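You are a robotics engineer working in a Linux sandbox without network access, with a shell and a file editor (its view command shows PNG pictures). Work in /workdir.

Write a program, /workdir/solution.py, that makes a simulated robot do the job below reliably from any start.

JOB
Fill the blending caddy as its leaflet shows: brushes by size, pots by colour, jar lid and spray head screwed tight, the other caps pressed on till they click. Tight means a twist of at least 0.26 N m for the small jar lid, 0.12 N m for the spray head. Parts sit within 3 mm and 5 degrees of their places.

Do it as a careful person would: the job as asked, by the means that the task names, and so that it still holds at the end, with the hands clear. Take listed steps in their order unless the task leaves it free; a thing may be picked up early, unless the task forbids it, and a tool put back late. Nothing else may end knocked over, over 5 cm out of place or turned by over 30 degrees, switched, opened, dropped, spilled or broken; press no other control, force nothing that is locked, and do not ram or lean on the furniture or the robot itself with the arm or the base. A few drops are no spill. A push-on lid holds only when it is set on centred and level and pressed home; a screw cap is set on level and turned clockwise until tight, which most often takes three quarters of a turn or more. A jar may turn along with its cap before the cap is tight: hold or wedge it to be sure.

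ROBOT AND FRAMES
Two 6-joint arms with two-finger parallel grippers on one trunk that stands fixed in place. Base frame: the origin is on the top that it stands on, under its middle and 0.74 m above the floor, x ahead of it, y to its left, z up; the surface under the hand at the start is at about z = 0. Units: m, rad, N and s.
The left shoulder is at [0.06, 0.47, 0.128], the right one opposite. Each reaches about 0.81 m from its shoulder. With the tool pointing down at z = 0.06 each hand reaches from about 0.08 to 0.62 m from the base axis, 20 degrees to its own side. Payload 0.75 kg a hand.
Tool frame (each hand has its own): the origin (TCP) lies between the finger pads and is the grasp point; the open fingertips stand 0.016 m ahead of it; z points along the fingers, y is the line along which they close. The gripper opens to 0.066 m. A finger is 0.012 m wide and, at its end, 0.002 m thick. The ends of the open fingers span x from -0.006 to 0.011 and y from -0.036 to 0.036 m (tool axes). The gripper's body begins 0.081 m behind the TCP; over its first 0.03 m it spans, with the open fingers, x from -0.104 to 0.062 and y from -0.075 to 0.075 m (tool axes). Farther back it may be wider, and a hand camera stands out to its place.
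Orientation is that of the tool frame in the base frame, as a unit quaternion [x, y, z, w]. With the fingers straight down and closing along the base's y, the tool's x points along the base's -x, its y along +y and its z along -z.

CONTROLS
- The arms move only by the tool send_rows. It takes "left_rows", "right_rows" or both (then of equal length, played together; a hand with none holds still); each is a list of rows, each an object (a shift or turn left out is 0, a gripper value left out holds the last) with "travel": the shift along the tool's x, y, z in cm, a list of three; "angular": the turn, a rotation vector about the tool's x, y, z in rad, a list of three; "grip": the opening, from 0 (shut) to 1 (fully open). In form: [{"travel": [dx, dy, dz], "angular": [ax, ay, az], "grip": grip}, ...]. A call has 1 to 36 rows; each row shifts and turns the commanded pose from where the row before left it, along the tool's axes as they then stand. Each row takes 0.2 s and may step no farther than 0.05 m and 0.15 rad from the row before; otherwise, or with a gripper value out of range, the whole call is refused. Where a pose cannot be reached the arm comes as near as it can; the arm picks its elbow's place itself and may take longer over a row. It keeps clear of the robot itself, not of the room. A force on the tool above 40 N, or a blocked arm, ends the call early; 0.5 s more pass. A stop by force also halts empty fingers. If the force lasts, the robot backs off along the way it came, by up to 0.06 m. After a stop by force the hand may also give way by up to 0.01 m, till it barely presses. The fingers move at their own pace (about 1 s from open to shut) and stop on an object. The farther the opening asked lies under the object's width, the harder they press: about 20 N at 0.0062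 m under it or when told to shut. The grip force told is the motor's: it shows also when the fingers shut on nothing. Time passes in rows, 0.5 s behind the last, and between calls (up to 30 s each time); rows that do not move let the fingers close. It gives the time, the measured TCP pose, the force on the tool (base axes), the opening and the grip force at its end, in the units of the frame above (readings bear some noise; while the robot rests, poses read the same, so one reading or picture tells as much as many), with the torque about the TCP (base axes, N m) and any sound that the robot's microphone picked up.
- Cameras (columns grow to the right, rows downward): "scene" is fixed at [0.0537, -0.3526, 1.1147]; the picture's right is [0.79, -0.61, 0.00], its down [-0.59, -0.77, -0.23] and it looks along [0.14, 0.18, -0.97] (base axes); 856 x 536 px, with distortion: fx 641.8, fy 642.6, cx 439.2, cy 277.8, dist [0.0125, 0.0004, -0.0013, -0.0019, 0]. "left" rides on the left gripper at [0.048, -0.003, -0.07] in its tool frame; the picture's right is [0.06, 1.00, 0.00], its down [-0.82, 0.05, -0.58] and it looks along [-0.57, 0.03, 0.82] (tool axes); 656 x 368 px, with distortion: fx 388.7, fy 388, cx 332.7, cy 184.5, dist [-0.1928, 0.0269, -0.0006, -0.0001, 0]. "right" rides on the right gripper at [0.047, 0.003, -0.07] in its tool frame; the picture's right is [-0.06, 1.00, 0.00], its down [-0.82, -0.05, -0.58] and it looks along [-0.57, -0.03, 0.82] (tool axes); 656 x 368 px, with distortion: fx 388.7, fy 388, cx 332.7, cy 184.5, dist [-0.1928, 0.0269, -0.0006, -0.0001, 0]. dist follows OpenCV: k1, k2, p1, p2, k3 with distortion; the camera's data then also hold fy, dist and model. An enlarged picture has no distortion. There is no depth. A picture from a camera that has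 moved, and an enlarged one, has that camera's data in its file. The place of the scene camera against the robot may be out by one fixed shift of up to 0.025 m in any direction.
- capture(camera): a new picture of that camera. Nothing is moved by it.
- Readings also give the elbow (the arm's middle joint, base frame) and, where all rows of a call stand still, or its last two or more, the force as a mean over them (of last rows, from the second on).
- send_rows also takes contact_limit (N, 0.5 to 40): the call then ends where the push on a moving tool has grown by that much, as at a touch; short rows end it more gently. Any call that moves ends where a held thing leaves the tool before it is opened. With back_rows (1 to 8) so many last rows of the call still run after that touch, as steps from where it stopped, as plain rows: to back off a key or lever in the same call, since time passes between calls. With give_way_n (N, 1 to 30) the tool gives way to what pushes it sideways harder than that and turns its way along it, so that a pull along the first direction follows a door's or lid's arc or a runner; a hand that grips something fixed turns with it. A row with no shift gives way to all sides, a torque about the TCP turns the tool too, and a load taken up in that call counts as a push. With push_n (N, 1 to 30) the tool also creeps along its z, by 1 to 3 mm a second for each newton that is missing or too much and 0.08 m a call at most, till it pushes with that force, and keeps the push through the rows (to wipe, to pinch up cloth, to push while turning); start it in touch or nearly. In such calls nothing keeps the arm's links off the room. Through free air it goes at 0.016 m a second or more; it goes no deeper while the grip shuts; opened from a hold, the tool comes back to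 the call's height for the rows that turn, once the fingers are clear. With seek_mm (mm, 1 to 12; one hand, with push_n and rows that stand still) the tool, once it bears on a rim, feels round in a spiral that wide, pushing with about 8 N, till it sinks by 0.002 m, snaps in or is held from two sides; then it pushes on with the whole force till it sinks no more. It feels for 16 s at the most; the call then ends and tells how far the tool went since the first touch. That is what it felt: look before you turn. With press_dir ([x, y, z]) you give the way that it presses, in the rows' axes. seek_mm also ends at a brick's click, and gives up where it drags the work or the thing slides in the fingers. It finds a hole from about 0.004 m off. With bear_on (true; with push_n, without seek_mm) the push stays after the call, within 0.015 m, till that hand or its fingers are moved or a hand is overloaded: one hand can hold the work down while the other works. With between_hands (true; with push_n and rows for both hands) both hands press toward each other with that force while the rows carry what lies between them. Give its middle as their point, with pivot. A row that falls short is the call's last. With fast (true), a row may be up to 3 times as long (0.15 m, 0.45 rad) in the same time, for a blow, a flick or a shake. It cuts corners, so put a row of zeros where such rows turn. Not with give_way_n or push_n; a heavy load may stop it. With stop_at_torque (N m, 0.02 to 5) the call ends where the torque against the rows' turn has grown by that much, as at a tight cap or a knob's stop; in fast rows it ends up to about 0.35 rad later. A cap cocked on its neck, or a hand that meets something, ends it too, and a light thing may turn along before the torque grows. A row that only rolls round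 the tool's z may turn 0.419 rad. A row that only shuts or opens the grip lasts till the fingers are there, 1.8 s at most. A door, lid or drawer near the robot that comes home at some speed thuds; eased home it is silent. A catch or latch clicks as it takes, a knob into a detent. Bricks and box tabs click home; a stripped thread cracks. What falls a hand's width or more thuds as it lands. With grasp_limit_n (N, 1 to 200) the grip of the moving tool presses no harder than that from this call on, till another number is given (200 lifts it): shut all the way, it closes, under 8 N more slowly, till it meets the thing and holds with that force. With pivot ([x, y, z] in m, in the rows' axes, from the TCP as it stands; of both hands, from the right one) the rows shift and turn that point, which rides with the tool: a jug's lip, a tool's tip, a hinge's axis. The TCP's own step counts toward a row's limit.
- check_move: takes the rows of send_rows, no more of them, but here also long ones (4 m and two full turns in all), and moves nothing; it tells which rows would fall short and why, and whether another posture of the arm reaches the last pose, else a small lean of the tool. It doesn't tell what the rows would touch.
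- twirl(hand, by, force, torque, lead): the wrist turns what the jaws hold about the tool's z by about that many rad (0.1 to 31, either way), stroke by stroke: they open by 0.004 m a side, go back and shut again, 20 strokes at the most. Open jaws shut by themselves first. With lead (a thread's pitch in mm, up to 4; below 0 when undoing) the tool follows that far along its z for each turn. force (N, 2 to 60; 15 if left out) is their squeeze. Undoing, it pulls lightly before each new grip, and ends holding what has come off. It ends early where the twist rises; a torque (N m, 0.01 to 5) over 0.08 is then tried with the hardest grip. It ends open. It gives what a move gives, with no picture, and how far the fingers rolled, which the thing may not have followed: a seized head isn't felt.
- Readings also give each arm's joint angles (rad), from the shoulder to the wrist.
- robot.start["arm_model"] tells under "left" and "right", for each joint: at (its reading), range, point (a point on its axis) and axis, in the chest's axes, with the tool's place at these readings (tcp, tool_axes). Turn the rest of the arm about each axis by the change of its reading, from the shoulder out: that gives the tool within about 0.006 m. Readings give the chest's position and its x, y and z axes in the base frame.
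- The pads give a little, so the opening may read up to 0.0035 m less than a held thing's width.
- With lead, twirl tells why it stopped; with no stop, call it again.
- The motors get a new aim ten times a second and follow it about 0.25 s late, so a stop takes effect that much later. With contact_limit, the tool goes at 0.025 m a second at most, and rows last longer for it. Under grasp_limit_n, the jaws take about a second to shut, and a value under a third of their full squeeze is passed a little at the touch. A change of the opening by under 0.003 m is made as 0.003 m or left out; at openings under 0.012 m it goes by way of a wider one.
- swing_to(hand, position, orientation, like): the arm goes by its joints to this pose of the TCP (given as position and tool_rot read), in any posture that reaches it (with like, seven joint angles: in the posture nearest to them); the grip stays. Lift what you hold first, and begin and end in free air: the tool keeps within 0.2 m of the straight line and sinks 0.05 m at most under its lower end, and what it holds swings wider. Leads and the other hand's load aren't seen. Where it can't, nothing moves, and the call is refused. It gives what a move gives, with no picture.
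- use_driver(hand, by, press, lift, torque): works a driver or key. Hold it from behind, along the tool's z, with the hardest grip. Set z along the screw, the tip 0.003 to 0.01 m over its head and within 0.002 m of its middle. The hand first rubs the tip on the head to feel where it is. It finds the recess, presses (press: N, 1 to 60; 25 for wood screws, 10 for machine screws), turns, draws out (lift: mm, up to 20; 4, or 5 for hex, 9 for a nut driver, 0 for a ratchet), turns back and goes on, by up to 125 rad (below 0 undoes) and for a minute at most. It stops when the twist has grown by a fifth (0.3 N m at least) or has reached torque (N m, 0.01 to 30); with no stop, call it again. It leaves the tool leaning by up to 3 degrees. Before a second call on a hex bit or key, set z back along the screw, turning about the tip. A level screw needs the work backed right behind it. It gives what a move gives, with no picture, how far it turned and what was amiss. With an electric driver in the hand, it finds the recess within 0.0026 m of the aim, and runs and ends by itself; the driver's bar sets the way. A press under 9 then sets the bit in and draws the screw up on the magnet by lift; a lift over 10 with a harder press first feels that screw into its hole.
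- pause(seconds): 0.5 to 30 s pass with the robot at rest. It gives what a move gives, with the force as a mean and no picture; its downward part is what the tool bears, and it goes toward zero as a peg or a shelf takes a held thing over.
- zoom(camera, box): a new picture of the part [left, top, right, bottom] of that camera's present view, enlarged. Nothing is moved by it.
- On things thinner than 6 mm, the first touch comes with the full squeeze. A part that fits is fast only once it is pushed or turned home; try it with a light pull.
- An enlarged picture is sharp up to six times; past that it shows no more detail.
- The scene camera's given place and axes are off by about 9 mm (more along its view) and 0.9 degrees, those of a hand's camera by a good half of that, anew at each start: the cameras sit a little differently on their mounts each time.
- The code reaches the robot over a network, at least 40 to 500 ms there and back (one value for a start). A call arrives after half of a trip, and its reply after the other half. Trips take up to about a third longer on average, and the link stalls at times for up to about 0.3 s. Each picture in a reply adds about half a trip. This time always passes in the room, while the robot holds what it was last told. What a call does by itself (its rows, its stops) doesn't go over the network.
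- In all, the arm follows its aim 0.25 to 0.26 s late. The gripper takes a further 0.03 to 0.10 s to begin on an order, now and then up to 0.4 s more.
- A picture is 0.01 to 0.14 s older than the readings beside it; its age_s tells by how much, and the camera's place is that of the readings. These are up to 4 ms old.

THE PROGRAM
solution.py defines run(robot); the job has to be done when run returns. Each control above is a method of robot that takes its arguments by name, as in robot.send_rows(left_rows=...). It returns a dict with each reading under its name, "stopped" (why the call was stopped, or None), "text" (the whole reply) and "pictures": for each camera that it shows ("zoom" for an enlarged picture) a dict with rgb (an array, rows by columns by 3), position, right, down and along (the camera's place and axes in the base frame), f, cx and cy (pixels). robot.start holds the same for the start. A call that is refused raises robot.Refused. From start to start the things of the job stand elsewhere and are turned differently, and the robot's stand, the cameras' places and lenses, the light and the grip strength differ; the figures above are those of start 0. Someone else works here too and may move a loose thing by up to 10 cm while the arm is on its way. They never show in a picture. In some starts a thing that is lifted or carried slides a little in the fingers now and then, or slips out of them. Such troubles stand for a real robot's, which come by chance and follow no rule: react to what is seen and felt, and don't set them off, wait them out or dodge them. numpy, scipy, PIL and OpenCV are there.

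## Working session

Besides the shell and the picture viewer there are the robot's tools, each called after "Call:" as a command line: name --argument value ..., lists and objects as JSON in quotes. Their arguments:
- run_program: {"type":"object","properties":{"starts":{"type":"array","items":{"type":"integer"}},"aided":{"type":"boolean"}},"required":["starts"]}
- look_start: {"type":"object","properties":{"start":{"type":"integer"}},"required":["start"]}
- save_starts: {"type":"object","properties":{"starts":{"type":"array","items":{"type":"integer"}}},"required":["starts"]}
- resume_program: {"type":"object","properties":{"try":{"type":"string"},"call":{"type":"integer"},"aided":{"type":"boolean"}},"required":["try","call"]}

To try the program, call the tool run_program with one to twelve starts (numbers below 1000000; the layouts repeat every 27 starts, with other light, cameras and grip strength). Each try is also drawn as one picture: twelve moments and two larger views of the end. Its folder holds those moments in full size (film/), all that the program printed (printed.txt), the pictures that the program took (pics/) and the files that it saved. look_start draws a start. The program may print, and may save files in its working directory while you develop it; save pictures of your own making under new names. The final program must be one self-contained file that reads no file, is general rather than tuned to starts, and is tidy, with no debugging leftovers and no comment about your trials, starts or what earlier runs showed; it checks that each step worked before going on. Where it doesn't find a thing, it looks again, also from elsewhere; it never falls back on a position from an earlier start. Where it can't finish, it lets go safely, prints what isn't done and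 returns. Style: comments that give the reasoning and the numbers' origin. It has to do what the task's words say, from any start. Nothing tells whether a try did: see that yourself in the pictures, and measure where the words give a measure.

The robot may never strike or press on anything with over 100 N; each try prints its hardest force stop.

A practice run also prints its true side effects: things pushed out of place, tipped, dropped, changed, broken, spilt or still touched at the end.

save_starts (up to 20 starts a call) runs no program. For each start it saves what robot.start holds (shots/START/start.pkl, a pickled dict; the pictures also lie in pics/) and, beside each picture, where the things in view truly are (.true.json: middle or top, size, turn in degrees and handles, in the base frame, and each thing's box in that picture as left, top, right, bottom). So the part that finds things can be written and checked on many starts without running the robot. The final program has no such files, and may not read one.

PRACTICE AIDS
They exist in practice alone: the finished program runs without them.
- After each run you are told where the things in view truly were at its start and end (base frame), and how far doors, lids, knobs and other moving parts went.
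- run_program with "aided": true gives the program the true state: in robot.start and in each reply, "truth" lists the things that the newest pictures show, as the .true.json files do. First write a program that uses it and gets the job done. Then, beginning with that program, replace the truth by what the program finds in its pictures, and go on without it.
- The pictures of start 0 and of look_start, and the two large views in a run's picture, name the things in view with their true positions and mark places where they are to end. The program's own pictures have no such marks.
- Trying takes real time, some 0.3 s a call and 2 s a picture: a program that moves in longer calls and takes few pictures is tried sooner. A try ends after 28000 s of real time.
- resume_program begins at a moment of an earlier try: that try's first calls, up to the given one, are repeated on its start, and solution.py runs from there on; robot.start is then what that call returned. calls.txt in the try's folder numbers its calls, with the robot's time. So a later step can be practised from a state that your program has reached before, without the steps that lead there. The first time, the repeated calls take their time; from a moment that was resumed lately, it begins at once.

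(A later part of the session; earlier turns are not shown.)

```bash
cd /workdir; cat src/40_shapes.py
```

```text
# ------------------------------------------------------------------------------------------------
# The caddy and its parts. Sizes were measured in close pictures and are given in millimetres.
# ------------------------------------------------------------------------------------------------

def ring_edge(centre, radius, sense=0, spacing=4 * MM):
    around = circle(max(14, int(2 * np.pi * radius / spacing)))
    return np.asarray(centre) + radius * around, np.cross(Z, around), sense


def straight_edge(start, end, spacing=4 * MM):
    start, end = np.asarray(start, float), np.asarray(end, float)
    count = max(2, int(length(end - start) / spacing))
    return start + (np.arange(count)[:, None] + 0.5) / count * (end - start), unit(end - start), 0


def frame_edges(half_x, half_y, z, spacing):
    corners = np.array([[-1, -1, 1], [1, -1, 1], [1, 1, 1], [-1, 1, 1]]) * [half_x, half_y, z]
    return [straight_edge(a, b, spacing) for a, b in zip(corners, np.roll(corners, 1, 0))]


def end_patch(radius, z, facing=1):
    """Points on a round end, with the way they face. Patches are where a part's colours are read."""
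    points = np.vstack([z * Z + scale * radius * circle(6) for scale in (0.3, 0.7)])
    return points, facing * Z + 0 * points


class Solid:
    """A box, or a cylinder along its z, by the pose of its middle and its half sizes."""

    def __init__(self, pose, half, cylinder=False):
        self.pose, self.half, self.cylinder = pose, np.array(half, float), cylinder
        base = circle(12) if cylinder else grid([-1, 1], [-1, 1], [0])
        self.corners = moved(pose, np.vstack([base + Z, base - Z]) * self.half)
        self.low, self.high = self.corners.min(0), self.corners.max(0)

    def distance(self, points):
        local = abs((points - self.pose[:3, 3]) @ self.pose[:3, :3])
        if self.cylinder:
            local = np.stack([length(local[..., :2]), local[..., 2]], -1)
        beyond = local - self.half[-local.shape[-1]:]
        return length(np.maximum(beyond, 0)) + np.minimum(beyond.max(-1), 0)

    def crosses(self, ends):
        """Whether it is in the way of straight lines between two sets of ends, with 0.5 mm to spare."""
        start, end = (ends - self.pose[:3, 3]) @ self.pose[:3, :3] / (self.half + 0.5 * MM)
        way = end - start + 1e-9
        # Along each of its axes, a line is within it for a stretch: the middle and half length of that.
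        middle, half = -start / way, 1 / abs(way)
        if self.cylinder:
            across = np.sum(way[..., :2] ** 2, -1, keepdims=True)
            middle[..., :2] = -np.sum(start[..., :2] * way[..., :2], -1, keepdims=True) / across
            miss = length((start + middle * way)[..., :2])[..., None]
            half[..., :2] = np.sqrt(np.maximum(1 - miss ** 2, 0) / across)
        return np.maximum((middle - half).max(-1), 0) < np.minimum((middle + half).min(-1), 1)

    def at(self, pose):
        return Solid(pose @ self.pose, self.half, self.cylinder)

    def balls(self):
        """Balls (x, y, z, radius) at most 16 mm apart that stand for it when it is carried."""
        xs, ys, zs = (np.linspace(-half, half, int(half / 0.008) + 2) for half in self.half)
        points = np.vstack([circle(10) * self.half + z * Z for z in zs]) if self.cylinder else grid(xs, ys, zs)
        return np.c_[moved(self.pose, points), np.full(len(points), 0.5 * MM)]


def box(pose, low, high):
    low, high = np.array(low, float), np.array(high, float)
    return Solid(pose @ shift((low + high) / 2), (high - low) / 2)


def rod(start, end, radius):
    start, end = np.array(start, float), np.array(end, float)
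    return Solid(shift((start + end) / 2) @ swing(Z, end - start + 1e-9), [radius, radius, length(end - start) / 2], True)


PAD = np.array([2.5, 0, 11]) * MM    # where the fingers bear on a part, in the tool frame


def holds(heights, leans, rolls=(0,)):
    """Tool poses that pinch a part on its z axis at a height, leaning away from that axis (deg).

    With a negative lean the camera is on the upper side of the hand.
    """
    height, lean, roll = grid(heights, leans, rolls).T
    return turn(2, roll * DEG) @ shift(height[:, None] * MM * Z) @ turn(1, np.pi - lean * DEG) @ shift(-PAD)


def rim_holds(leans):
    """The same for flat parts: the lowest corner of the fingertips stays 2.5 mm above their foot."""
    return np.vstack([holds([2.5 + 5 * np.cos(lean * DEG) + 6.5 * abs(np.sin(lean * DEG))], [lean]) for lean in leans])


def yaws(step, full=360):
    return turn(2, np.arange(0, full, step) * DEG)


class Turned:
    """A round part along its z.

    outline lists radius and height from the bottom up, and for a flattened part its half thickness
    along y. rings are the circles that show on it, or in it through a mouth of some radius. grips
    lists its kinds of holds: tool poses, and its width there. Its colour shows between the heights tinted, or else on its top.
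    """

    spins = np.arange(24) * 15 * DEG    # turns about its z that change nothing
    rests = np.eye(4)[None]             # the poses in which it can be left on the table
    attitudes = rests                   # and those in which it is looked for
    falls, rescues = [], []             # more attitudes for when it has fallen, and more kinds of holds
    doubles = rests                     # moves after which its edges look much the same
    slack = 0.3 * MM                    # how much its radius may seem to be off
    graze = 0.15                        # seen at less of a slant, the rings on its wall run together

    def __init__(self, outline, rings, grips, spacing=2, mouth=0, tinted=None):
        self.outline = np.array([(*row, row[0])[:3] for row in outline]) * MM
        self.rings, self.spacing = np.array(rings) * MM, spacing * MM
        self.holds, self.mouth = [(poses, width * MM) for poses, width in grips], mouth * MM
        self.radius, self.bottom, self.top = self.outline[:, 0].max(), self.outline[0, 1], self.outline[-1, 1]
        self.reach = np.hypot(self.radius, (self.top - self.bottom) / 2)    # from its middle
        self.patches = [self.wall_patch(*tinted) if tinted else end_patch(self.radius, self.top)]
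        self.bulk = [Solid(shift((a[1] + b[1]) / 2 * Z), [radius, thickness, (b[1] - a[1]) / 2], thickness == radius)
                     for a, b in zip(self.outline, self.outline[1:]) if b[1] > a[1]
                     for radius, _, thickness in [np.maximum(a, b)]]

    def lying(self, height, dip=0):
        """Its pose with the middle at a height (mm) and the upper end dipping by an angle (deg)."""
        return shift(height * MM * Z) @ turn(1, (90 + dip) * DEG) @ turn(2, 90 * DEG) @ shift(-self.top / 2 * Z)

    def section(self, z):
        """Half width and half thickness at a height."""
        return np.stack([np.interp(z, self.outline[:, 1], self.outline[:, axis]) for axis in (0, 2)], -1)

    def wall_patch(self, low, high):
        heights = np.linspace(low, high, 6).repeat(12) * MM
        facing = np.tile(circle(12), (6, 1))
        return np.c_[(self.section(heights) - 0.4 * MM) * facing[:, :2], heights], facing

    def hides(self, points, eye, slants):
        """Whether the body lies between points and the eye, or within some slant of that line."""
        steps = np.geomspace(MM, 0.08, 24)[:, None]
        rays = points[:, None] + steps * unit(eye - points)[:, None]
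        grown = np.minimum(slants[:, None, None] * steps, 1.5 * MM) - 0.15 * MM
        inside = length(rays[..., :2] / (self.section(rays[..., 2]) + grown)) < 1
        hidden = np.any(inside & (rays[..., 2] > self.bottom) & (rays[..., 2] < self.top), 1)
        if self.mouth and eye[2] > self.top:
            exits = points + (eye - points) * (self.top - points[:, 2:]) / (eye[2] - points[:, 2:])
            inner = length(points[:, :2]) < self.section(points[:, 2])[:, 0] - 0.7 * MM
            hidden &= ~(inner & (length(exits[:, :2]) < self.mouth))
        return hidden

    def pieces(self, eye):
        pieces = []
        for radius, z in self.rings:
            points, along, sense = ring_edge(z * Z, radius, 0, self.spacing)
            flatten = [1, self.section(z)[1] / self.section(z)[0], 1]
            pieces.append((points * flatten, unit(along * flatten), sense))
        for (r0, z0, t0), (r1, z1, t1) in zip(self.outline, self.outline[1:]):
            # A cone's outline runs where its surface is edge-on to the eye.
            seen = eye[:2] * [1, (r0 + r1) / (t0 + t1)]
            cosine = (r0 + (r1 - r0) / (z1 - z0 + 1e-9) * (eye[2] - z0)) / (length(seen) + 1e-9)
            if z1 - z0 > 2 * MM and abs(cosine) < 0.97:
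                for angle in heading(seen) + np.array([-1, 1]) * np.arccos(cosine):
                    out = np.array([np.cos(angle), np.sin(angle), 1])
                    pieces.append(straight_edge(out * [r0, t0, z0], out * [r1, t1, z1], self.spacing))
        return pieces

    def edges(self, eye):
        edges = Edges(self.pieces(eye))
        return edges.only(~self.hides(edges.points, eye, self.graze * (edges.group < len(self.rings))))


class Brush(Turned):
    """From the tip of the handle up to the bristles, with its flat along x."""

    spins, graze = np.array([0, np.pi]), 0
    rests = Turned.rests[:0]    # flat on the table it is hard to get at

    def __init__(self, handle, neck, head, long):
        outline = [(2, 0), (3, 3), (handle, 57), (handle, 110), (neck, 152, min(neck, 0.85 * handle)),
                   (0.96 * head, 173, 3.5), (0.96 * head, 188, 3), (head, long, 1.5)]
        # Held on the round part of the handle, between the two rails of its rack.
        grips = holds([112], [-75, -65, -55, 55, 65, 75], np.arange(0, 180, 10))
        super().__init__(outline, [(2, 0), (3, 3), (neck, 152), (0.96 * head, 188), (head, long)], [(grips, 2 * handle)], 3,
                         tinted=(40, 140))
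        self.patches.append(self.wall_patch(190, long - 2))
        self.doubles = np.vstack([shift(np.arange(-45, 46, 3)[:, None] * MM * Z) @ about(self.top / 2 * Z, turn(1, flip))
                                  for flip in (0, np.pi)])
        # On its rack; on the table, half off the rack or across other brushes.
        self.attitudes, *self.falls = (yaws(2) @ self.lying(*how) for how in ((19.5, 1.5), (7.5, 0), (15, 7), (31, 0)))
        self.rescues = [(grips @ shift(-3 * MM * Z), 2 * handle * MM)]    # by the very fingertips


class Vessel(Turned):
    """If it has fallen on its side, it is taken at a slant, so that it can be stood up."""

    def __init__(self, *sizes, **more):
        super().__init__(*sizes, **more)
        poses, width = self.holds[0]
        self.falls = np.split(yaws(6) @ self.lying(self.radius / MM), 2)
        self.rescues = [(holds([spot(poses[0], PAD)[2] / MM], ANY_WAY[9:15]), width)]


class Capped(Vessel):
    """A vessel with its screw cap on at a height, held by the cap."""

    def __init__(self, vessel, cap, height):
        lower = [row for row in vessel.outline / MM if row[1] < height]
        upper = [row + height * Y for row in cap.outline / MM if row[1] >= 0]
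        upper = upper[np.argmax([row[0] for row in upper]):]
        rings = [ring for ring in vessel.rings / MM if ring[1] < height]
        rings += [ring + [0, height] for ring in cap.rings / MM if ring[1] >= 0]
        super().__init__(lower + [[lower[-1][0], height]] + upper, rings,
                         [(shift(height * MM * Z) @ poses, width / MM) for poses, width in cap.holds[:1]])
        self.height, self.foot = height * MM, 2 * vessel.radius
        self.patches = [(points + self.height * Z, facing) for points, facing in cap.patches] + vessel.patches


class Squeezed:
    """A thin-walled part as it looks between the fingers: narrower along its y by a factor."""

    def __init__(self, shape, factor):
        self.shape, self.scale = shape, np.array([1, factor, 1])
        self.bottom, self.top, self.slack = shape.bottom, shape.top, shape.slack

    def edges(self, eye):
        edges = self.shape.edges(eye / self.scale)
        edges.points, edges.along = edges.points * self.scale, unit(edges.along * self.scale)
        return edges


class Caddy:
    """The caddy's frame lies under its middle: x along the rows, y from the pots to the brushes."""

    TOP, FLOOR, slack = 25.6 * MM, 12 * MM, 0
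    HALF = np.array([145, 97, 12.8]) * MM
    # x, y and radius of each part's hole, as the leaflet assigns them
    HOLES = {name: np.array(hole) * MM for name, hole in {
        'white pot': (-99, -65, 20), 'teal pot': (-33, -65, 20),
        'blue pot': (33, -65, 20), 'purple pot': (99, -65, 20),
        'bottle': (-90, 3, 19), 'jar': (0, 3, 25), 'cup': (90, 3, 25),
        'white brush': (-95, 75, 5.7), 'green brush': (-57, 75, 5.7), 'blue brush': (-15, 75, 5.7),
        'red brush': (34, 75, 5.7), 'black brush': (90, 75, 5.7)}.items()}
    POSTS = np.array([[-128, 75, 0], [128, 75, 0]]) * MM
    SHOULDER, PIN_TOP = 74 * MM, 89.5 * MM

    def __init__(self):
        # A dark hole looks 0.33 mm smaller in radius than it is.
        pieces = [ring_edge([x, y, self.TOP], radius - 0.33 * MM, 1, 3 * MM) for x, y, radius in self.HOLES.values()]
        self.outline = Edges(pieces + frame_edges(*self.HALF[:2], self.TOP, 10 * MM))
        self.bulk = [Solid(shift(self.HALF * Z), self.HALF)] + [
            rod(post + low * Z, post + high * Z, radius) for post in self.POSTS
            for low, high, radius in ((self.TOP, self.SHOULDER, 8 * MM), (self.SHOULDER, self.PIN_TOP, 4 * MM))]

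    def edges(self, eye):
        return self.outline


class Bridge:
    """Its frame lies under its middle, and on the caddy it is turned like the caddy's."""

    HALF = np.array([142, 17, 5]) * MM
    HOLES = np.array([(-128, 4.8), (-95, 6.2), (-57, 7.2), (-15, 8.2), (34, 9.2), (90, 10.2), (128, 4.8)]) * MM
    spins, bottom, top, radius, reach, slack = np.zeros(1), 0, 10 * MM, 143 * MM, 143 * MM, 0
    rests, attitudes, doubles, falls, rescues = yaws(90), yaws(1.5), Turned.doubles, [], []
    patches = [(grid([-0.11, -0.035, 0.01, 0.06], [-0.01, 0.01], [top]), np.tile(Z, (8, 1)))]

    def __init__(self):
        self.outline = Edges([ring_edge([x, 0, self.top], radius, 0, 2 * MM) for x, radius in self.HOLES]
                             + frame_edges(self.HALF[0], 16.8 * MM, self.top, 4 * MM))
        self.bulk = [Solid(shift(self.HALF * Z), self.HALF)]
        grips = rim_holds([0, -15, 15, -30, 30])
        grips = np.vstack([shift(x * MM * X) @ grips for x in (0, -20, 20, -40, 40, -55, 55)])
        self.holds = [(np.vstack([grips, turn(2, np.pi) @ grips]), 34 * MM)]

    def edges(self, eye):
        return self.outline


class Block:
    """The wooden stand that the spray head comes in. It stays where it is."""

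    HALF = np.array([24.1, 24.1, 27.5]) * MM
    bottom, top, reach, slack = 0, 55 * MM, 40 * MM, 0
    attitudes, doubles = yaws(6, 90), Turned.doubles
    patches = [(grid([-0.018, 0.018], [-0.018, 0.018], [top]), np.tile(Z, (4, 1)))]

    def __init__(self):
        self.bulk = [Solid(shift(self.HALF * Z), self.HALF)]

    def edges(self, eye):
        pieces = frame_edges(*self.HALF[:2], self.top, 3 * MM) + [ring_edge(self.top * Z, 4.8 * MM, 1)]
        for side in turn(2, np.arange(4) * 90 * DEG):
            left, right = moved(side, self.HALF * [[1, -1, 0], [1, 1, 0]])
            if eye @ side[:3, 0] > self.HALF[0]:
                pieces += [straight_edge(a, b, 3 * MM) for a, b in
                           ((left, right), (left, left + self.top * Z), (right, right + self.top * Z))]
        return Edges(pieces)


class Leaflet:
    """An A3 sheet on a wedge-shaped stand. Its frame lies at the middle of its lower edge, z up the sheet."""

    WIDTH, HEIGHT, LEAN, slack = 0.42, 0.3, 30 * DEG, 0

    def __init__(self, side=1):
        # Only its lower edge and the side toward the table's middle are in the pictures.
        corners = np.array([[0, side, 1], [0, side, 0], [0, -side, 0]]) * [0, self.WIDTH / 2, self.HEIGHT]
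        self.outline = Edges([straight_edge(a, b, 8 * MM) for a, b in zip(corners, corners[1:])])
        self.bulk = [box(np.eye(4), [-3 * MM, -self.WIDTH / 2, -0.01], [0.17, self.WIDTH / 2, self.HEIGHT])]

    def edges(self, eye):
        return self.outline


UPRIGHT = [0, -10, 10, -20, 20, -30, 30, -40, 40]
ANY_WAY = UPRIGHT + [-50, 50, -60, 60, -70, 70, -80, 80]
ACROSS = [-90, 90, -100, 100, -110, 110, -120, 120, -130, 130]
CADDY, BRIDGE, BLOCK, LEAFLET = Caddy(), Bridge(), Block(), Leaflet()
POT = Vessel([(19, 0), (19, 43.8)], [(19, 0), (19, 11.6), (19, 32.4), (19, 43.8), (17.65, 43.8)],
             [(holds([31], UPRIGHT), 38)], tinted=(16, 28))
POT.patches.append(end_patch(17 * MM, POT.top))
POT_LID = Turned([(21.45, 0), (21.45, 11.3)], [(21.45, 0), (21.4, 11.3)], [(rim_holds(UPRIGHT[:7]), 43), (rim_holds(ANY_WAY[7:11]), 43)])
JAR_LID = Turned([(23.6, 0), (23.6, 12.8)], [(23.6, 0), (23.6, 12.8)], [(rim_holds(UPRIGHT[:7]), 47.2), (rim_holds(ANY_WAY[7:11]), 47.2)])
CUP = Vessel([(23.5, 0), (28, 66)], [(23.5, 0), (22.2, 3), (28, 66), (26.5, 66)], [(holds([52], UPRIGHT), 54.5)],
             mouth=26.2, tinted=(20, 60))
JAR = Vessel([(24, 0), (24, 43), (21, 49.5), (21, 62)], [(24, 0), (22.4, 2), (24, 18.3), (24, 40.3), (21, 62), (19.6, 62)],
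             [(holds([35], UPRIGHT), 48)], mouth=19.3, tinted=(5, 42))
BOTTLE = Vessel([(18, 0), (18, 48.3), (10.1, 58), (10.1, 73.7)], [(18, 0), (16.9, 2), (18, 48.3), (10.1, 73.7), (8.9, 73.7)],
                [(holds([39], UPRIGHT), 36)], mouth=8.6, tinted=(10, 45))
# The spray head's frame lies at the lower rim of its collar, with the dip tube below it.
SPRAY_HEAD = Turned([(1.85, -48), (1.85, 0), (13.7, 0), (13.7, 19.7), (8.6, 19.7), (8.6, 31), (7.5, 31), (7.5, 47.8)],
                    [(1.85, -48), (13.7, 0), (13.7, 19.7), (8.6, 31), (7, 47.8)],
                    [(holds([11], ANY_WAY), 27.4), (holds([11], ACROSS), 27.4), (holds([41], ANY_WAY[9:] + ACROSS[:4]), 15),
                     (holds([-36], ANY_WAY[-2:] + ACROSS), 3.7)], 1.5, tinted=(2, 45))
OVERCAP = Turned([(10.8, 0), (10.7, 32)], [(10.8, 0), (10.7, 32)],
                 [(holds([19], ANY_WAY), 21.5), (holds([16], ACROSS), 21.5)], 1.5, tinted=(4, 28))
VESSELS = POT, CUP, JAR, BOTTLE
CAPPED = {JAR_LID: Capped(JAR, JAR_LID, 53.4), SPRAY_HEAD: Capped(BOTTLE, SPRAY_HEAD, 57)}
# The spray head lies on the edges of its collar and its top, which tilts it by 13 degrees.
COMPASS = turn(2, np.arange(8) * 135 * DEG)
SPRAY_HEAD.rests = COMPASS @ shift(17.8 * MM * Z) @ turn(1, 103 * DEG)
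SPRAY_HEAD.attitudes = yaws(6) @ SPRAY_HEAD.rests[0]
OVERCAP.rests = np.vstack([OVERCAP.rests, COMPASS @ shift([-16 * MM, 0, 11 * MM]) @ turn(1, 90 * DEG)])
OVERCAP.patches += [end_patch(9 * MM, 0, -1), end_patch(9 * MM, OVERCAP.top)]
OVERCAP.doubles = about(OVERCAP.top / 2 * Z, turn(0, [0, np.pi]))
OVERCAP.attitudes = np.vstack([OVERCAP.attitudes, yaws(8, 180) @ OVERCAP.rests[1]])
# Radius of the handle, half widths at the ferrule and at the bristles, and length.
BRUSHES = {'black': Brush(8.7, 13.1, 25.8, 225), 'red': Brush(7.8, 10, 20, 219.5), 'blue': Brush(6.8, 6.6, 12.8, 213.5),
           'green': Brush(5.9, 4.9, 9.7, 211.5), 'white': Brush(5.1, 4.3, 6.4, 209)}


# The colours of each part's patches, as the logarithms of red, green and blue over those of the
# bare table. They are medians of many pictures, and vary by about 0.1 in brightness, 0.03 in hue.
BRISTLES, WOOD = (-0.36, -0.68, -1.15), (-0.04, -0.19, -0.36)
CLIPPED = 250    # from this value on, a picture no longer tells how bright something is
COLOURS = {
    'block': [(0.04, -0.07, -0.22)], 'bridge': [(-0.71, -0.92, -1.03)], 'cup': [(-0.1, -0.2, -0.8)],
    'black brush': [(-1.48, -1.45, -1.32), BRISTLES], 'red brush': [(-0.35, -1.31, -1.23), BRISTLES],
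    'blue brush': [(-1.43, -1.27, -0.51), BRISTLES], 'green brush': [(-1.23, -0.8, -0.92), BRISTLES],
    'white brush': [(-0.07, -0.06, 0.03), BRISTLES], 'jar': [(-0.14, -0.13, -0.08)], 'bottle': [(-0.62, -0.42, -0.08)],
    'jar lid': [(-1.25, -1.19, -0.99)], 'spray head': [(0.03, 0.04, 0.12)],
    'overcap': [(0.05, -0.38, -1.02), (-0.9, -1.6, -2.6), (-0.4, -0.85, -1.3)],
    'purple pot': [(-1.05, -1.35, -0.65), (-0.62, -1.01, -0.06)], 'blue pot': [(-1.5, -1.2, -0.38), (-1.12, -0.66, 0.21)],
    'teal pot': [(-1.2, -0.5, -0.4), (-0.73, 0.07, 0.18)], 'white pot': [(-0.3, -0.32, -0.29), (0.21, 0.25, 0.32)],
    'purple lid': [(-0.61, -0.89, -0.08)], 'blue lid': [(-0.79, -0.5, 0.25)],
    'teal lid': [(-0.75, -0.01, 0.13)], 'white lid': [(0.21, 0.23, 0.31)]}


class Part:
    """A part and its seat in the caddy's frame. gates are the heights over the seat at which it
    has to pass into a hole or over a rim. Once in, it comes to rest no higher than rest."""

    def __init__(self, name, shape, place=(0, 0), height=0, gates=(), rest=3.5, vessel=None, tight=0, snaps=False):
        self.name, self.shape, self.colours = name, shape, np.array(COLOURS[name])
        self.seat = shift([place[0], place[1], height])
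        self.gates, self.rest = np.array(gates) * MM, rest * MM
        self.vessel = vessel    # the name of what it still has to be screwed on
        self.tight = tight      # the twist that it still has to be given (N m)
        self.snaps = snaps      # whether it still has to click
        self.pose = None        # where it was last, unless it is in a hand
        self.lost = True        # whether it has to be looked for
        self.seated = False
        self.bar = 0.2          # the merit that a close look has to find for it to count as there

    def solids(self):
        return [] if self.pose is None else [solid.at(self.pose) for solid in self.shape.bulk]

    def join(self, vessel):
        """Once its thread has taken, a cap and its vessel are one part."""
        self.name, self.shape, self.vessel = 'closed ' + vessel.name, CAPPED[self.shape], None
        self.colours = np.vstack([self.colours, vessel.colours])
        self.seat, self.gates, self.rest = vessel.seat, vessel.gates, vessel.rest


def leaflet_parts():
    """All parts, in the order of the leaflet's steps."""
    holes, floor = CADDY.HOLES, CADDY.FLOOR
    colours = ['purple', 'blue', 'teal', 'white']
    parts = [Part('bridge', BRIDGE, CADDY.POSTS.mean(0), CADDY.SHOULDER, [15.5])]
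    parts += [Part(colour + ' brush', shape, holes[colour + ' brush'], floor, [72, 13.6], 7)
              for colour, shape in BRUSHES.items()]
    parts += [Part(name, shape, holes[name], floor, [13.6]) for name, shape in (('cup', CUP), ('jar', JAR), ('bottle', BOTTLE))]
    parts += [Part('jar lid', JAR_LID, holes['jar'], 65.4 * MM, [8.6], 5.5, 'jar', 0.26),
              Part('spray head', SPRAY_HEAD, holes['bottle'], 69 * MM, [65, 17], 6.5, 'bottle', 0.12),
              Part('overcap', OVERCAP, holes['bottle'], 90.6 * MM, [26, 11], 5.5, snaps=True)]
    parts += [Part(colour + ' pot', POT, holes[colour + ' pot'], floor, [13.6]) for colour in colours]
    parts += [Part(colour + ' lid', POT_LID, holes[colour + ' pot'], 47.3 * MM, [8.7], 5.5, snaps=True) for colour in colours]
    return {part.name: part for part in parts}
```

```bash
cd /workdir; cat src/65_relief.py | sed -n 90,182p; cat dev/trace.py; cat tmp/a1.py; cat tmp/kv.py
```

```text
        edges &= self.beside(known, 5 * MM, 12 * MM)
        _, labels, boxes, _ = cv2.connectedComponentsWithStats(np.uint8(edges))
        return self.plan.cells[edges & (boxes[:, 2:4].max(1) * self.STEP > 0.019)[labels]]


def corners_of(shape, pose):
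    return moved(pose, np.vstack([solid.corners for solid in shape.bulk]))


def best_views(views, shape, pose, count):
    """The pictures that show the most of a shape, and from nearest."""
    corners = corners_of(shape, pose)
    shown = np.array([np.mean(view.shows(view.pixels(corners)[0])) for view in views])
    worth = shown ** 2 / length(np.array([view.eye for view in views]) - corners.mean(0))
    return [views[index] for index in np.argsort(-worth)[:count] if shown[index] > 0.4]


def resting_freedom(shape, pose):
    """The frame and the spread for fitting a thing that rests on something."""
    tilt = 0.002 if pose[2, 2] > 0.99 else 0.02
    return shift(spot(pose, (shape.bottom + shape.top) / 2 * Z)), [tilt, tilt, 1.5 * MM / shape.reach, 3 * MM, 3 * MM, 1.2 * MM]


def patch_colours(views, patch, poses, blockers):
    """For each pose, the colours that pictures show on a patch, which are clipped, and how well they show it."""
    points, facing = moved(poses, patch[0]), patch[1] @ np.swapaxes(poses[..., :3, :3], -1, -2)
    values, colours, shown = [], [], []
    for view in views:
        pixels = view.pixels(points)[0]
        values.append(sample(view.rgb, pixels))
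        colours.append(np.log(values[-1] / view.arm.white + 0.03))
        shown.append((view.shows(pixels) & ~hidden(points, view.eye, blockers))
                     * np.clip(np.sum(unit(view.eye - points) * facing, -1) / 0.3 - 0.4, 0, 1))
    return np.concatenate(colours, -2), np.concatenate(values, -2) > CLIPPED, np.concatenate(shown, -1)


def likeness(views, part, poses, blockers=(), unseen=0.5):
    """From 1 down to 0, how well the colours suit a part at each pose; unseen is what a patch
    counts that no picture shows. Hue varies far less than brightness."""
    total = 1
    for patch, colour in zip(part.shape.patches, part.colours):
        colours, clipped, shown = patch_colours(views, patch, poses, blockers)
        off = colours - colour
        off += clipped * np.minimum(off.max(-1, keepdims=True) - off, 0.3)    # they may be that much brighter
        suits = 1 / (1 + (off.mean(-1) / 0.6) ** 2 + (off.std(-1) / (0.06 + 0.25 * colour.std())) ** 2)
        total = total * (np.sum(suits * shown, -1) + 2 * unseen) / (np.sum(shown, -1) + 2)
    return total


def merit_of(fit, views, part, unseen=0.5):
    """The share of a part's edges that are there, times the likeness of its colours. It is 0.3 to
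    0.9 for the part itself, and as a rule under 0.25 for anything but another of the parts."""
    return fit.share * likeness(views, part, fit.pose, fit.blockers, unseen) ** (1 / len(part.colours))


def match(views, part, pose, blockers):
    """Fit a part near a pose. It gives the merit and the pose; the merit is None if no picture shows the place."""
    near = best_views(views, part.shape, pose, 12)
    if not near:
        return None, pose
    frame, spread = resting_freedom(part.shape, pose)
    fit = Fit(near[:4], part.shape, pose, spread, (7, 4, 3, 2), blockers, frame)
    return merit_of(fit, near, part), fit.pose


def likeliest(views, part, guesses):
    """The three poses for a part that votes and colours speak most for."""
    shape, ranked = part.shape, []
    for votes, pose in guesses:
        near = best_views(views, shape, pose, 12)
        if near:
            suits = likeness(near, part, pose @ shape.doubles)
            ranked.append((votes * suits.max(), pose @ shape.doubles[suits.argmax()]))
    return [pose for _, pose in sorted(ranked, key=lambda one: -one[0])[:3]]


def overlap(solids, others):
    """Whether the middle of one of some solids lies in one of the others, or the other way round."""
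    return any(a.distance(b.pose[:3, 3]) < 0 or b.distance(a.pose[:3, 3]) < 0 for a in solids for b in others)


def find_leaflet(views, low, high):
    """The pose of a leaflet that faces the robot, with its middle between two y. None if not seen."""
    foot = grid([0.53], np.linspace(low - 0.2, high + 0.2, 15), [0])
    sheet, views = Leaflet(-np.sign(low)), [view for view in views if view.shows(view.pixels(foot)[0]).any()]
    if not views:
        return None
    poses = shift(grid(np.arange(0.44, 0.6, 4 * MM), np.arange(low, high, 4 * MM), [4 * MM])) @ turn(1, LEAFLET.LEAN)
    pose = poses[sum(score_poses(view, sheet.outline, poses, 2) for view in views).argmax()]
    fit = Fit(views, sheet, pose, [0.004, 0.01, 0.01, 4 * MM, 4 * MM, 2 * MM], (7, 4, 3, 2))
    return fit.pose if fit.share > 0.45 and fit.count > 25 else None




# ---- tracing (development only) ----
import builtins
class G: aims = 0; robot = None; log = None; raw = None; n = 0; fits = []; truth = {}; troubles = []; stats = []; job = None
def say(*a):
    builtins.print(f'c{G.robot.calls} t{G.robot.now:.0f}', *a, file=G.log, flush=True)
def print(*a):
    G.troubles.append(f'c{G.robot.calls} ' + ' '.join(map(str, a))); say('!!!', *a)
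def mm(v): return '(' + ' '.join(f'{x * 1e3:.1f}' for x in np.ravel(v)) + ')'
def dg(v): return '(' + ' '.join(f'{x / DEG:.1f}' for x in np.ravel(v)) + ')'
def lean_of(h): return np.degrees(np.arctan2(-(h.pose[2, 0]), -h.pose[2, 2]))
def extra(r): return ' | '.join(l for l in r['text'].split('\n') if l and not l.startswith(('left', 'right', 'chest', 'time', 'truth')))[:200]
def wrap(cls, name):
    def deco(g):
        f = getattr(cls, name); setattr(cls, name, lambda self, *a, **k: g(f, self, *a, **k))
    return deco
_fit2 = Fit.__init__
def _fit3(self, views, shape, *a, **k):
    _fit2(self, views, shape, *a, **k); self.shape = shape; G.fits = G.fits[-12:] + [self]
Fit.__init__ = _fit3
def shot(tag, view, *pairs):
    im = None
    for shape, pose, col in pairs: im = overlay(view, shape, pose, im, col)
    cv2.imwrite(f'c{view.call:04d}_{tag}.jpg', im[:, :, ::-1], [cv2.IMWRITE_JPEG_QUALITY, 85])
def fit_of(pose):
    return next((f for f in G.fits[::-1] if np.allclose(f.pose, pose, atol=1e-7)), G.fits[-1])
def q(f): return f'{f.count:.0f}/{len(f.hits)}'
@wrap(Workplace, 'picture')
def _(f, w, arm):
    v = f(w, arm); v.call = G.robot.calls; t = G.robot.last.get('truth', []); t = t['things'] if isinstance(t, dict) else t
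    for x in t: G.truth[x['name']] = x
    if w.stocked: KEPT.append(dict(call=v.call, readings=v.readings, opening=v.opening, arm=arm.name, truth=t, caddy=w.caddy, held=arm.held and arm.held.name, grasp=arm.grasp, first=arm.first_grasp))
    return v
KEPT = []
@wrap(Arm, 'take_readings')
def _(f, arm, r):
    f(arm, r)
    if G.raw: builtins.print(f'c{G.robot.calls} t{G.robot.now:.1f} {arm.name[0]} {sys._getframe(2).f_code.co_name} at {mm(arm.tool[:3, 3])} miss {mm((arm.tool - arm.tool_at(getattr(arm, "goal", arm.angles)))[:3, 3])} F {r[arm.name + "_ft_force"]} M {r[arm.name + "_moment"]} w {arm.opening * 1e3:.1f} {r[arm.name + "_finger_force"]} {extra(r)}', file=G.raw, flush=True)
    if G.log and 'heard' in r['text']: say('   ', [l for l in r['text'].split('\n') if 'heard' in l])
import sys
@wrap(Hands, 'sight_part')
def _(f, w, v, part):
    before = part.pose
    try: pose = f(w, v, part)
    except Trouble:
        shot('lost', v, (part.shape, before, (255, 0, 0))); raise
    ft = fit_of(pose); say(f'  sight {q(ft)} merit {merit_of(ft, [v], part, .9):.2f} moved {mm((pose - before)[:3, 3])} turned {dg(untwist(pose @ inverse(before))[:3])}')
    shot('part', v, (part.shape, before, (255, 0, 0)), (part.shape, pose, (0, 255, 0))); return pose
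@wrap(Hands, 'take')
def _(f, w, part, hold):
    arm = hold.arm; say(f' take {part.name} {arm.name} lean {lean_of(hold):.0f} head {heading(hold.pose[:3, 1]) / DEG:.0f} w {hold.width * 1e3:.1f} gap {hold.gap * 1e3:.1f} at {mm(part.pose[:3, 3])}')
    f(w, part, hold); say(f'  held w {arm.opening * 1e3:.1f} off {mm(untwist(arm.grasp @ arm.hold.pose)[3:])} ease {arm.ease(arm.angles):.1f}'); return arm
@wrap(Hands, 'sight_held')
def _(f, w, arm, v):
    before = arm.grasp; share = f(w, arm, v); ft = fit_of(v.tool @ arm.grasp); d = untwist(shift(-PAD) @ arm.grasp @ inverse(before) @ shift(PAD))
    say(f'  in hand {q(ft)} slip {dg(d[:3])} {mm(d[3:])} w {arm.opening * 1e3:.1f}'); G.held = [(arm.held.shape, v.tool @ before, (255, 0, 0)), (ft.shape, ft.pose, (0, 255, 0))]; shot('held', v, *G.held); return share
@wrap(Hands, 'sight_caddy')
def _(f, w, arm, v):
    before = w.caddy
    try: pose = f(w, arm, v)
    except Trouble:
        say(f'  caddy {q(G.fits[-1])}'); shot('held', v, *G.held, (CADDY, G.fits[-1].pose, (0, 255, 255))); raise
    ft = G.fits[-1]; s = arm.held.seat if arm.held else np.eye(4)
    say(f'  caddy {q(ft)} seat moved {mm((ft.pose @ s - before @ s)[:3, 3])}'); shot('held', v, *G.held, (CADDY, pose, (0, 255, 255))); return pose
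@wrap(Hands, 'descend')
def _(f, w, arm, tool, touch):
    h = f(w, arm, tool, touch); say(f'  descend touch {touch * 1e3:.0f} -> {h * 1e3:.1f} side {mm((arm.tool - tool)[:2, 3])}' + (' BLOCKED' if h > arm.held.rest else ' AIR' if h == DEEPEST else '')); return h
@wrap(Arm, 'seek')
def _(f, arm):
    before = arm.tool; f(arm); say('  seek', mm((arm.tool - before)[:3, 3]), extra(G.robot.last)); G.stats.append('seek:' + arm.held.name)
@wrap(Fitter, 'press')
def _(f, w, arm, tool):
    was = clicked(arm); f(w, arm, tool); say(f'  press (clicked before {was}) -> {clicked(arm)} at {mm((arm.tool - tool)[:3, 3])}')
@wrap(Fitter, 'insert')
def _(f, w, arm, seat):
    G.aims = 0; say(f' insert {arm.held.name} ease {arm.ease(arm.angles):.1f}')
    try: f(w, arm, seat)
    finally:
        if G.aims > 1: G.stats.append(f'{arm.held.name}x{G.aims}')
@wrap(Fitter, 'aim')
def _(f, w, arm, seat):
    G.aims += 1; return f(w, arm, seat)
@wrap(Fitter, 'run_down')
def _(f, w, arm):
    z = arm.tool[2, 3]; f(w, arm); say(f'  run down: sunk {(z - arm.tool[2, 3]) * 1e3:.1f} to {mm((arm.tool @ arm.grasp - w.seat_of(arm.held))[:3, 3])}')
@wrap(Fitter, 'sight_foot')
def _(f, w, helper, vessel, pose):
    new = f(w, helper, vessel, pose); ft = G.fits[-1]; say(f'  foot {q(ft)} moved {mm((ft.pose - pose)[:3, 3])}'); shot('foot', ft.views[0], (vessel.shape, pose, (255, 0, 0)), (vessel.shape, ft.pose, (0, 255, 0))); return new
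@wrap(Arm, 'roll')
def _(f, arm, angle):
    m = f(arm, angle); G.rolls.append(f'{m:.2f}' if angle > .1 else f'f{m:.2f}' if angle > 0 else '/'); return m
@wrap(Fitter, 'twist_tight')
def _(f, w, arm, helper):
    G.rolls = []; r = 0
    try: r = f(w, arm, helper); return r
    finally: say('  twist', ' '.join(G.rolls), f'=> {r:.2f}'); G.stats.append(f'T{r:.2f}')
@wrap(Job, 'seen_seated')
def _(f, w, views, part, bar):
    before = part.pose; ok = f(w, views, part, bar); ft = G.fits[-1]; off = inverse(w.seat_of(part)) @ ft.pose; d = untwist(off); v = views[0]
    say(f'  seated {part.name} {q(ft)} merit {merit_of(ft, views, part, .9):.2f} off {mm(d[3:])} {dg(d[:3])} mid {mm(spot(off, part.shape.top / 2 * Z)[:2])}' + ' LOST' * (not ok) + (' true ' + true_off(w, part) if isinstance(part.shape, Brush) else ''))
    if len(views) < 4 or not ok:
        for v in views: shot('seated', v, (part.shape, before, (255, 0, 0)), (part.shape, ft.pose, (0, 255, 0)))
    return ok
def true_off(w, part):
    x, c = G.truth.get(part.name.replace('brush', 'blending brush')), G.truth.get('blending caddy')
    if x is None: return ''
    frame = w.caddy.copy(); frame[:2, 3] = c['centre'][:2]
    return f"{mm(spot(inverse(frame @ part.seat), x['centre'])[:2])} tilt {x['tilt']} yaw {(x['yaw'] - c['yaw'] + 45) % 90 - 45:.0f}"
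@wrap(Workplace, 'fit_caddy')
def _(f, w, views, pose):
    ft = f(w, views, pose); d = untwist(inverse(w.caddy) @ ft.pose); say(f'  fit caddy {q(ft)} {mm(d[3:])} {dg(d[2])}'); return ft
@wrap(Fitter, 'work_in')
def _(f, w, arm, tool):
    G.n = 0; r = f(w, arm, tool)
    if G.n: G.stats.append(f'{arm.held.name}:{G.n}{"+" if r else "-"}')
    return r
for _name in ('tap', 'hook'):
    @wrap(Fitter, _name)
    def _(f, w, arm, tool, rim, name=_name):
        G.n += 1; say('  ' + name); return f(w, arm, tool, rim)
@wrap(Job, 'look_again')
def _(f, w):
    say('== final look'); save(w); f(w); say(' to do', [p.name for p in w.to_do()]); G.stats.append('final:' + ','.join(p.name for p in w.to_do()))
@wrap(Workplace, 'search')
def _(f, w, part):
    before = {p: p.pose for p in w.parts.values()}; say('search', part.name)
    try: f(w, part)
    finally: say(' found', {p.name: mm(spot(p.pose, p.shape.top / 2 * Z) - spot(b, p.shape.top / 2 * Z)) + f' up {p.pose[2, 2]:.2f} z {spot(p.pose, p.shape.top / 2 * Z)[2]:.3f}' + ' LOST' * bool(p.lost) for p, b in before.items() if b is not None and (p is part or length((p.pose - b)[:3, 3]) > .003)})
def save(w):
    keep = w.views, w.sightings, w.random; w.views, w.sightings, w.random = [], [], None
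    dump(f'w{G.robot.calls}.pkl', w); w.views, w.sightings, w.random = keep
for _name in ('install', 'stage'):
    @wrap(Job, _name)
    def _(f, w, part, name=_name):
        if name == 'install': say('==', part.name); save(w)
        return f(w, part)
@wrap(Workplace, 'take_stock')
def _(f, w):
    if RESUME is None: f(w); say('stocked', [p.name for p in w.parts.values() if p.lost], round(w.wall, 3), [l[:2, 3].round(3).tolist() for l in w.leaflets]); save(w)
@wrap(Workplace, 'calibrate')
def _(f, w):
    if RESUME is None: f(w); say('calibrated', len(w.sightings))
STAGE = False
@wrap(Job, 'prepare')
def _(f, w):
    G.job = w
    if RESUME is None or STAGE: f(w)
def judge():
    """Offsets of the parts from their seats by the last truth (aided runs only)."""
    if not G.truth: return ''
    w = G.job; r = G.robot.capture(camera='scene'); t = r.get('truth', []); t = t['things'] if isinstance(t, dict) else t
    for x in t: G.truth[x['name']] = x
    pickle.dump((G.truth, w.caddy), open('end.pkl', 'wb'))
    c = G.truth['blending caddy']; frame = w.caddy.copy(); frame[:2, 3] = c['centre'][:2]; out = []
    for name, x in G.truth.items():
        key = name.replace('blending ', '').replace('paint ', '').replace('small mist ', '').replace('small retarder ', '').replace('rinse ', '').replace('brush bridge', 'bridge').replace('pot lid', 'lid')
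        part = leaflet_parts().get(key)
        if part is None: continue
        d = spot(inverse(frame), x['centre']) - spot(part.seat, part.shape.top / 2 * Z); off = length(d[:2]) / MM
        yaw = (x['yaw'] - heading(frame[:3, 0]) / DEG + 45) % 90 - 45
        if 'brush' in key: out.append(f'{key[:3]} {off:.1f}/{x["tilt"]}/{yaw:.0f}')
        elif off > 2.2 or x['tilt'] > 2 or abs(d[2]) > 2 * MM: out.append(f'{key} {mm(d)}/{x["tilt"]}')
    return ' | '.join(out)
RESUME = None
_run, _Job = run, Job
def run(robot):
    global Job
    G.robot = Spy(robot); G.log, G.raw = open('log.txt', 'w'), open('raw.txt', 'w'); t = time.process_time()
    if RESUME:
        w = undump(RESUME, G.robot); w.random = np.random.default_rng(2); G.robot.calls = int(RESUME.split('/w')[-1][:-4]); w.robot = G.robot
        for a in w.arms: a.robot = G.robot
        Job = lambda robot: w
    try: _run(G.robot)
    except Exception: builtins.print(traceback.format_exc()[-1200:]); traceback.print_exc(file=G.log)
    pickle.dump(KEPT, open('kept.pkl', 'wb'))
    with contextlib.suppress(Exception): builtins.print(judge())
    builtins.print(G.robot.stamp(), f'cpu {time.process_time() - t:.0f}', ' '.join(G.stats)); builtins.print('\n'.join(G.troubles)[-1200:])
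@wrap(Arm, 'follow')
def _(f, arm, *legs, **k):
    start = arm.angles
    try: f(arm, *legs, **k)
    except Trouble as e:
        if 'fell short' in str(e):
            say('SHORT from', start.round(2), 'goal', arm.goal.round(2), 'at', arm.angles.round(2), [l[:330] for l in G.robot.last['text'].split('\n') if not re.match(r'(left|right)_|chest|time|truth', l)])
            pickle.dump((legs, k, arm.name, arm.errors, arm.angles, G.robot.last['text']), open(f'short{G.robot.calls}.pkl', 'wb'))
        raise
import re
from kv import *
r=Run('053_start40'); w=r.world(124); v,arm,k=r.view(124,w)
shape=BRIDGE; pose=v.tool@k['first']; frame=v.tool@shift(PAD)
slides, swings = np.arange(-9, 10, 1.5) * MM, np.arange(-24, 25, 2) * 1.8 * DEG
offs=grid([0], swings, [0], slides, [0], slides)
poses = frame @ twist(offs) @ inverse(frame) @ pose
sc=score_poses(v, open_edges(v, shape, pose, ()), poses, 3)
spread=np.r_[np.minimum([0.015, 0.025, 0.015], MM / shape.reach), MM, 0.4 * MM, MM]
ims=[overlay(v,shape,pose)]
for i in np.argsort(-sc)[:8]:
    f=Fit([v],shape,poses[i],2*spread,(6,4,3,2),frame=frame); print(dg(offs[i,:3]),mm(offs[i,3:]),sc[i].round(1),f.count.round(),len(f.hits))
    if len(ims)<2: ims.append(overlay(v,shape,f.pose))
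for sw in (-23,23):
    m=abs(offs[:,1]/DEG-sw)<2; i=np.flatnonzero(m)[sc[m].argmax()]
    f=Fit([v],shape,poses[i],2*spread,(6,4,3,2),frame=frame); print(dg(offs[i,:3]),mm(offs[i,3:]),sc[i].round(1),f.count.round(),len(f.hits))
    ims.append(overlay(v,shape,f.pose))
print(mm(spot(pose,.005*Z)), mm(frame[:3,3]), frame[:3,:3])
save_im('/workdir/tmp/m.png',ims)
import sys, os, glob, json, pickle, re
sys.path.insert(0,'/workdir/dev')
from lib import *
class Fake:
    class Refused(Exception): pass
class Run:
    def __init__(s, run):
        s.dir = f'/workdir/runs/{run}'
        s.ws = sorted(int(re.findall(r'w(\d+)\.pkl', p)[0]) for p in glob.glob(s.dir + '/w*.pkl'))
        s.kept = pickle.load(open(s.dir + '/kept.pkl', 'rb'))
        pics = sorted((p for p in glob.glob(s.dir + '/pics/*.png') if 'scene' not in p), key=lambda p: int(os.path.basename(p).split('_')[0]))
        for k, p in zip(s.kept[::-1], pics[::-1]): k['path'] = p
        s.by = {k['call']: k for k in s.kept}
    def world(s, call):
        return undump(f'{s.dir}/w{max([s.ws[0]] + [c for c in s.ws if c <= call])}.pkl', Fake)
    def view(s, call, w):
        k = s.by[call]; arm = w.left if k['arm'] == 'left' else w.right
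        j = json.load(open(k['path'][:-4] + '.json')); j['rgb'] = cv2.imread(k['path'])[:, :, ::-1]
        arm.readings, arm.opening = k['readings'], k['opening']
        v = View(j, arm); v.call = call
        return v, arm, k
def save_im(name, ims, cols=2):
    ims = list(ims); ims += [0 * ims[0]] * (-len(ims) % cols)
    cv2.imwrite(name, np.vstack([np.hstack(ims[i:i + cols]) for i in range(0, len(ims), cols)])[:, :, ::-1])
def mm(v): return '(' + ' '.join(f'{x * 1e3:.1f}' for x in np.ravel(v)) + ')'
def dg(v): return '(' + ' '.join(f'{x / DEG:.1f}' for x in np.ravel(v)) + ')'
```

```bash
cd /workdir; cp -r src tmp/src_c13a; cd tmp; export OMP_NUM_THREADS=1; python3 a1.py; cat st.py | head -30; grep -n "score_poses\|fit_around" ../src/*.py
```

```text
(0.0 43.2 0.0) (-9.0 0.0 -9.0) 113.2 53.0 197
(0.0 43.2 0.0) (-7.5 0.0 -9.0) 111.8 48.0 192
(0.0 43.2 0.0) (-9.0 0.0 -7.5) 109.6 44.0 196
(0.0 39.6 0.0) (-6.0 0.0 -4.5) 108.2 43.0 188
(0.0 39.6 0.0) (-7.5 0.0 -3.0) 108.1 43.0 188
(0.0 36.0 0.0) (3.0 0.0 1.5) 107.1 46.0 185
(0.0 39.6 0.0) (-4.5 0.0 -6.0) 106.6 39.0 186
(0.0 36.0 0.0) (4.5 0.0 0.0) 106.6 51.0 182
(0.0 -21.6 0.0) (1.5 0.0 -1.5) 83.2 82.0 88
(0.0 21.6 0.0) (-1.5 0.0 9.0) 89.6 70.0 185
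(366.9 -226.6 128.1) (366.9 -225.8 131.4) [[-0.0394  0.9991 -0.0153]
 [ 0.9682  0.0419  0.2468]
 [ 0.2472 -0.0051 -0.969 ]]
import re,glob,sys,collections,numpy as np
S=collections.defaultdict(list)
for p in sorted(sum((glob.glob(f'/workdir/runs/{r}_*/log.txt') for r in sys.argv[1:]),[])):
    part=None; fin=False; run=p.split('/')[-2]
    for l in open(p):
        c=l.split()[0] if l.split() else ''
        if 'final look' in l: fin=True
        if 'to do' in l: fin=False
        m=re.search(r' take (.*?) (left|right) ',l)
        if m: part=m[1]
        key=lambda n: n.split()[-1] if n.split()[-1] in('pot','lid') and 'jar' not in n else n
        m=re.search(r'sight \d+/\d+ merit ([\d.]+)',l)
        if m: S['part',key(part)].append((float(m[1]),run,c))
        m=re.search(r'in hand (\d+)/(\d+)',l)
        if m and part: S['held',key(part)].append((int(m[1])/max(int(m[2]),1),run,c))
        m=re.search(r'seated (.*?) \d+/\d+ merit ([\d.]+)',l)
        if m: S['final' if fin else 'seated',key(m[1])].append((float(m[2]),run,c))
for k in sorted(S):
    v=sorted(S[k]); a=np.array([x[0] for x in v]); print(k[0],k[1],len(v),'med %.2f'%np.median(a),' '.join(f'{x[0]:.2f}' for x in v[:5]),v[0][1][:3]+v[0][1][9:],v[0][2])
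../src/30_view.py:148:def score_poses(view, edges, poses, blur):
../src/30_view.py:229:def fit_around(views, shape, pose, frame, offsets, spread, blockers=()):
../src/30_view.py:234:    scores = sum(score_poses(view, open_edges(view, shape, pose, blockers), poses, 3) for view in views)
../src/60_find.py:63:    pose = tries[score_poses(view, CADDY.outline, tries, 3).argmax()]
../src/65_relief.py:178:    pose = poses[sum(score_poses(view, sheet.outline, poses, 2) for view in views).argmax()]
../src/80_hands.py:196:        fit = fit_around([view], shape, part.pose, frame, grid([0], [0], yaws, slides, slides, [0]), spread,
../src/80_hands.py:242:        fit = fit_around([view], shape, view.tool @ arm.first_grasp, view.tool @ shift(PAD),
```

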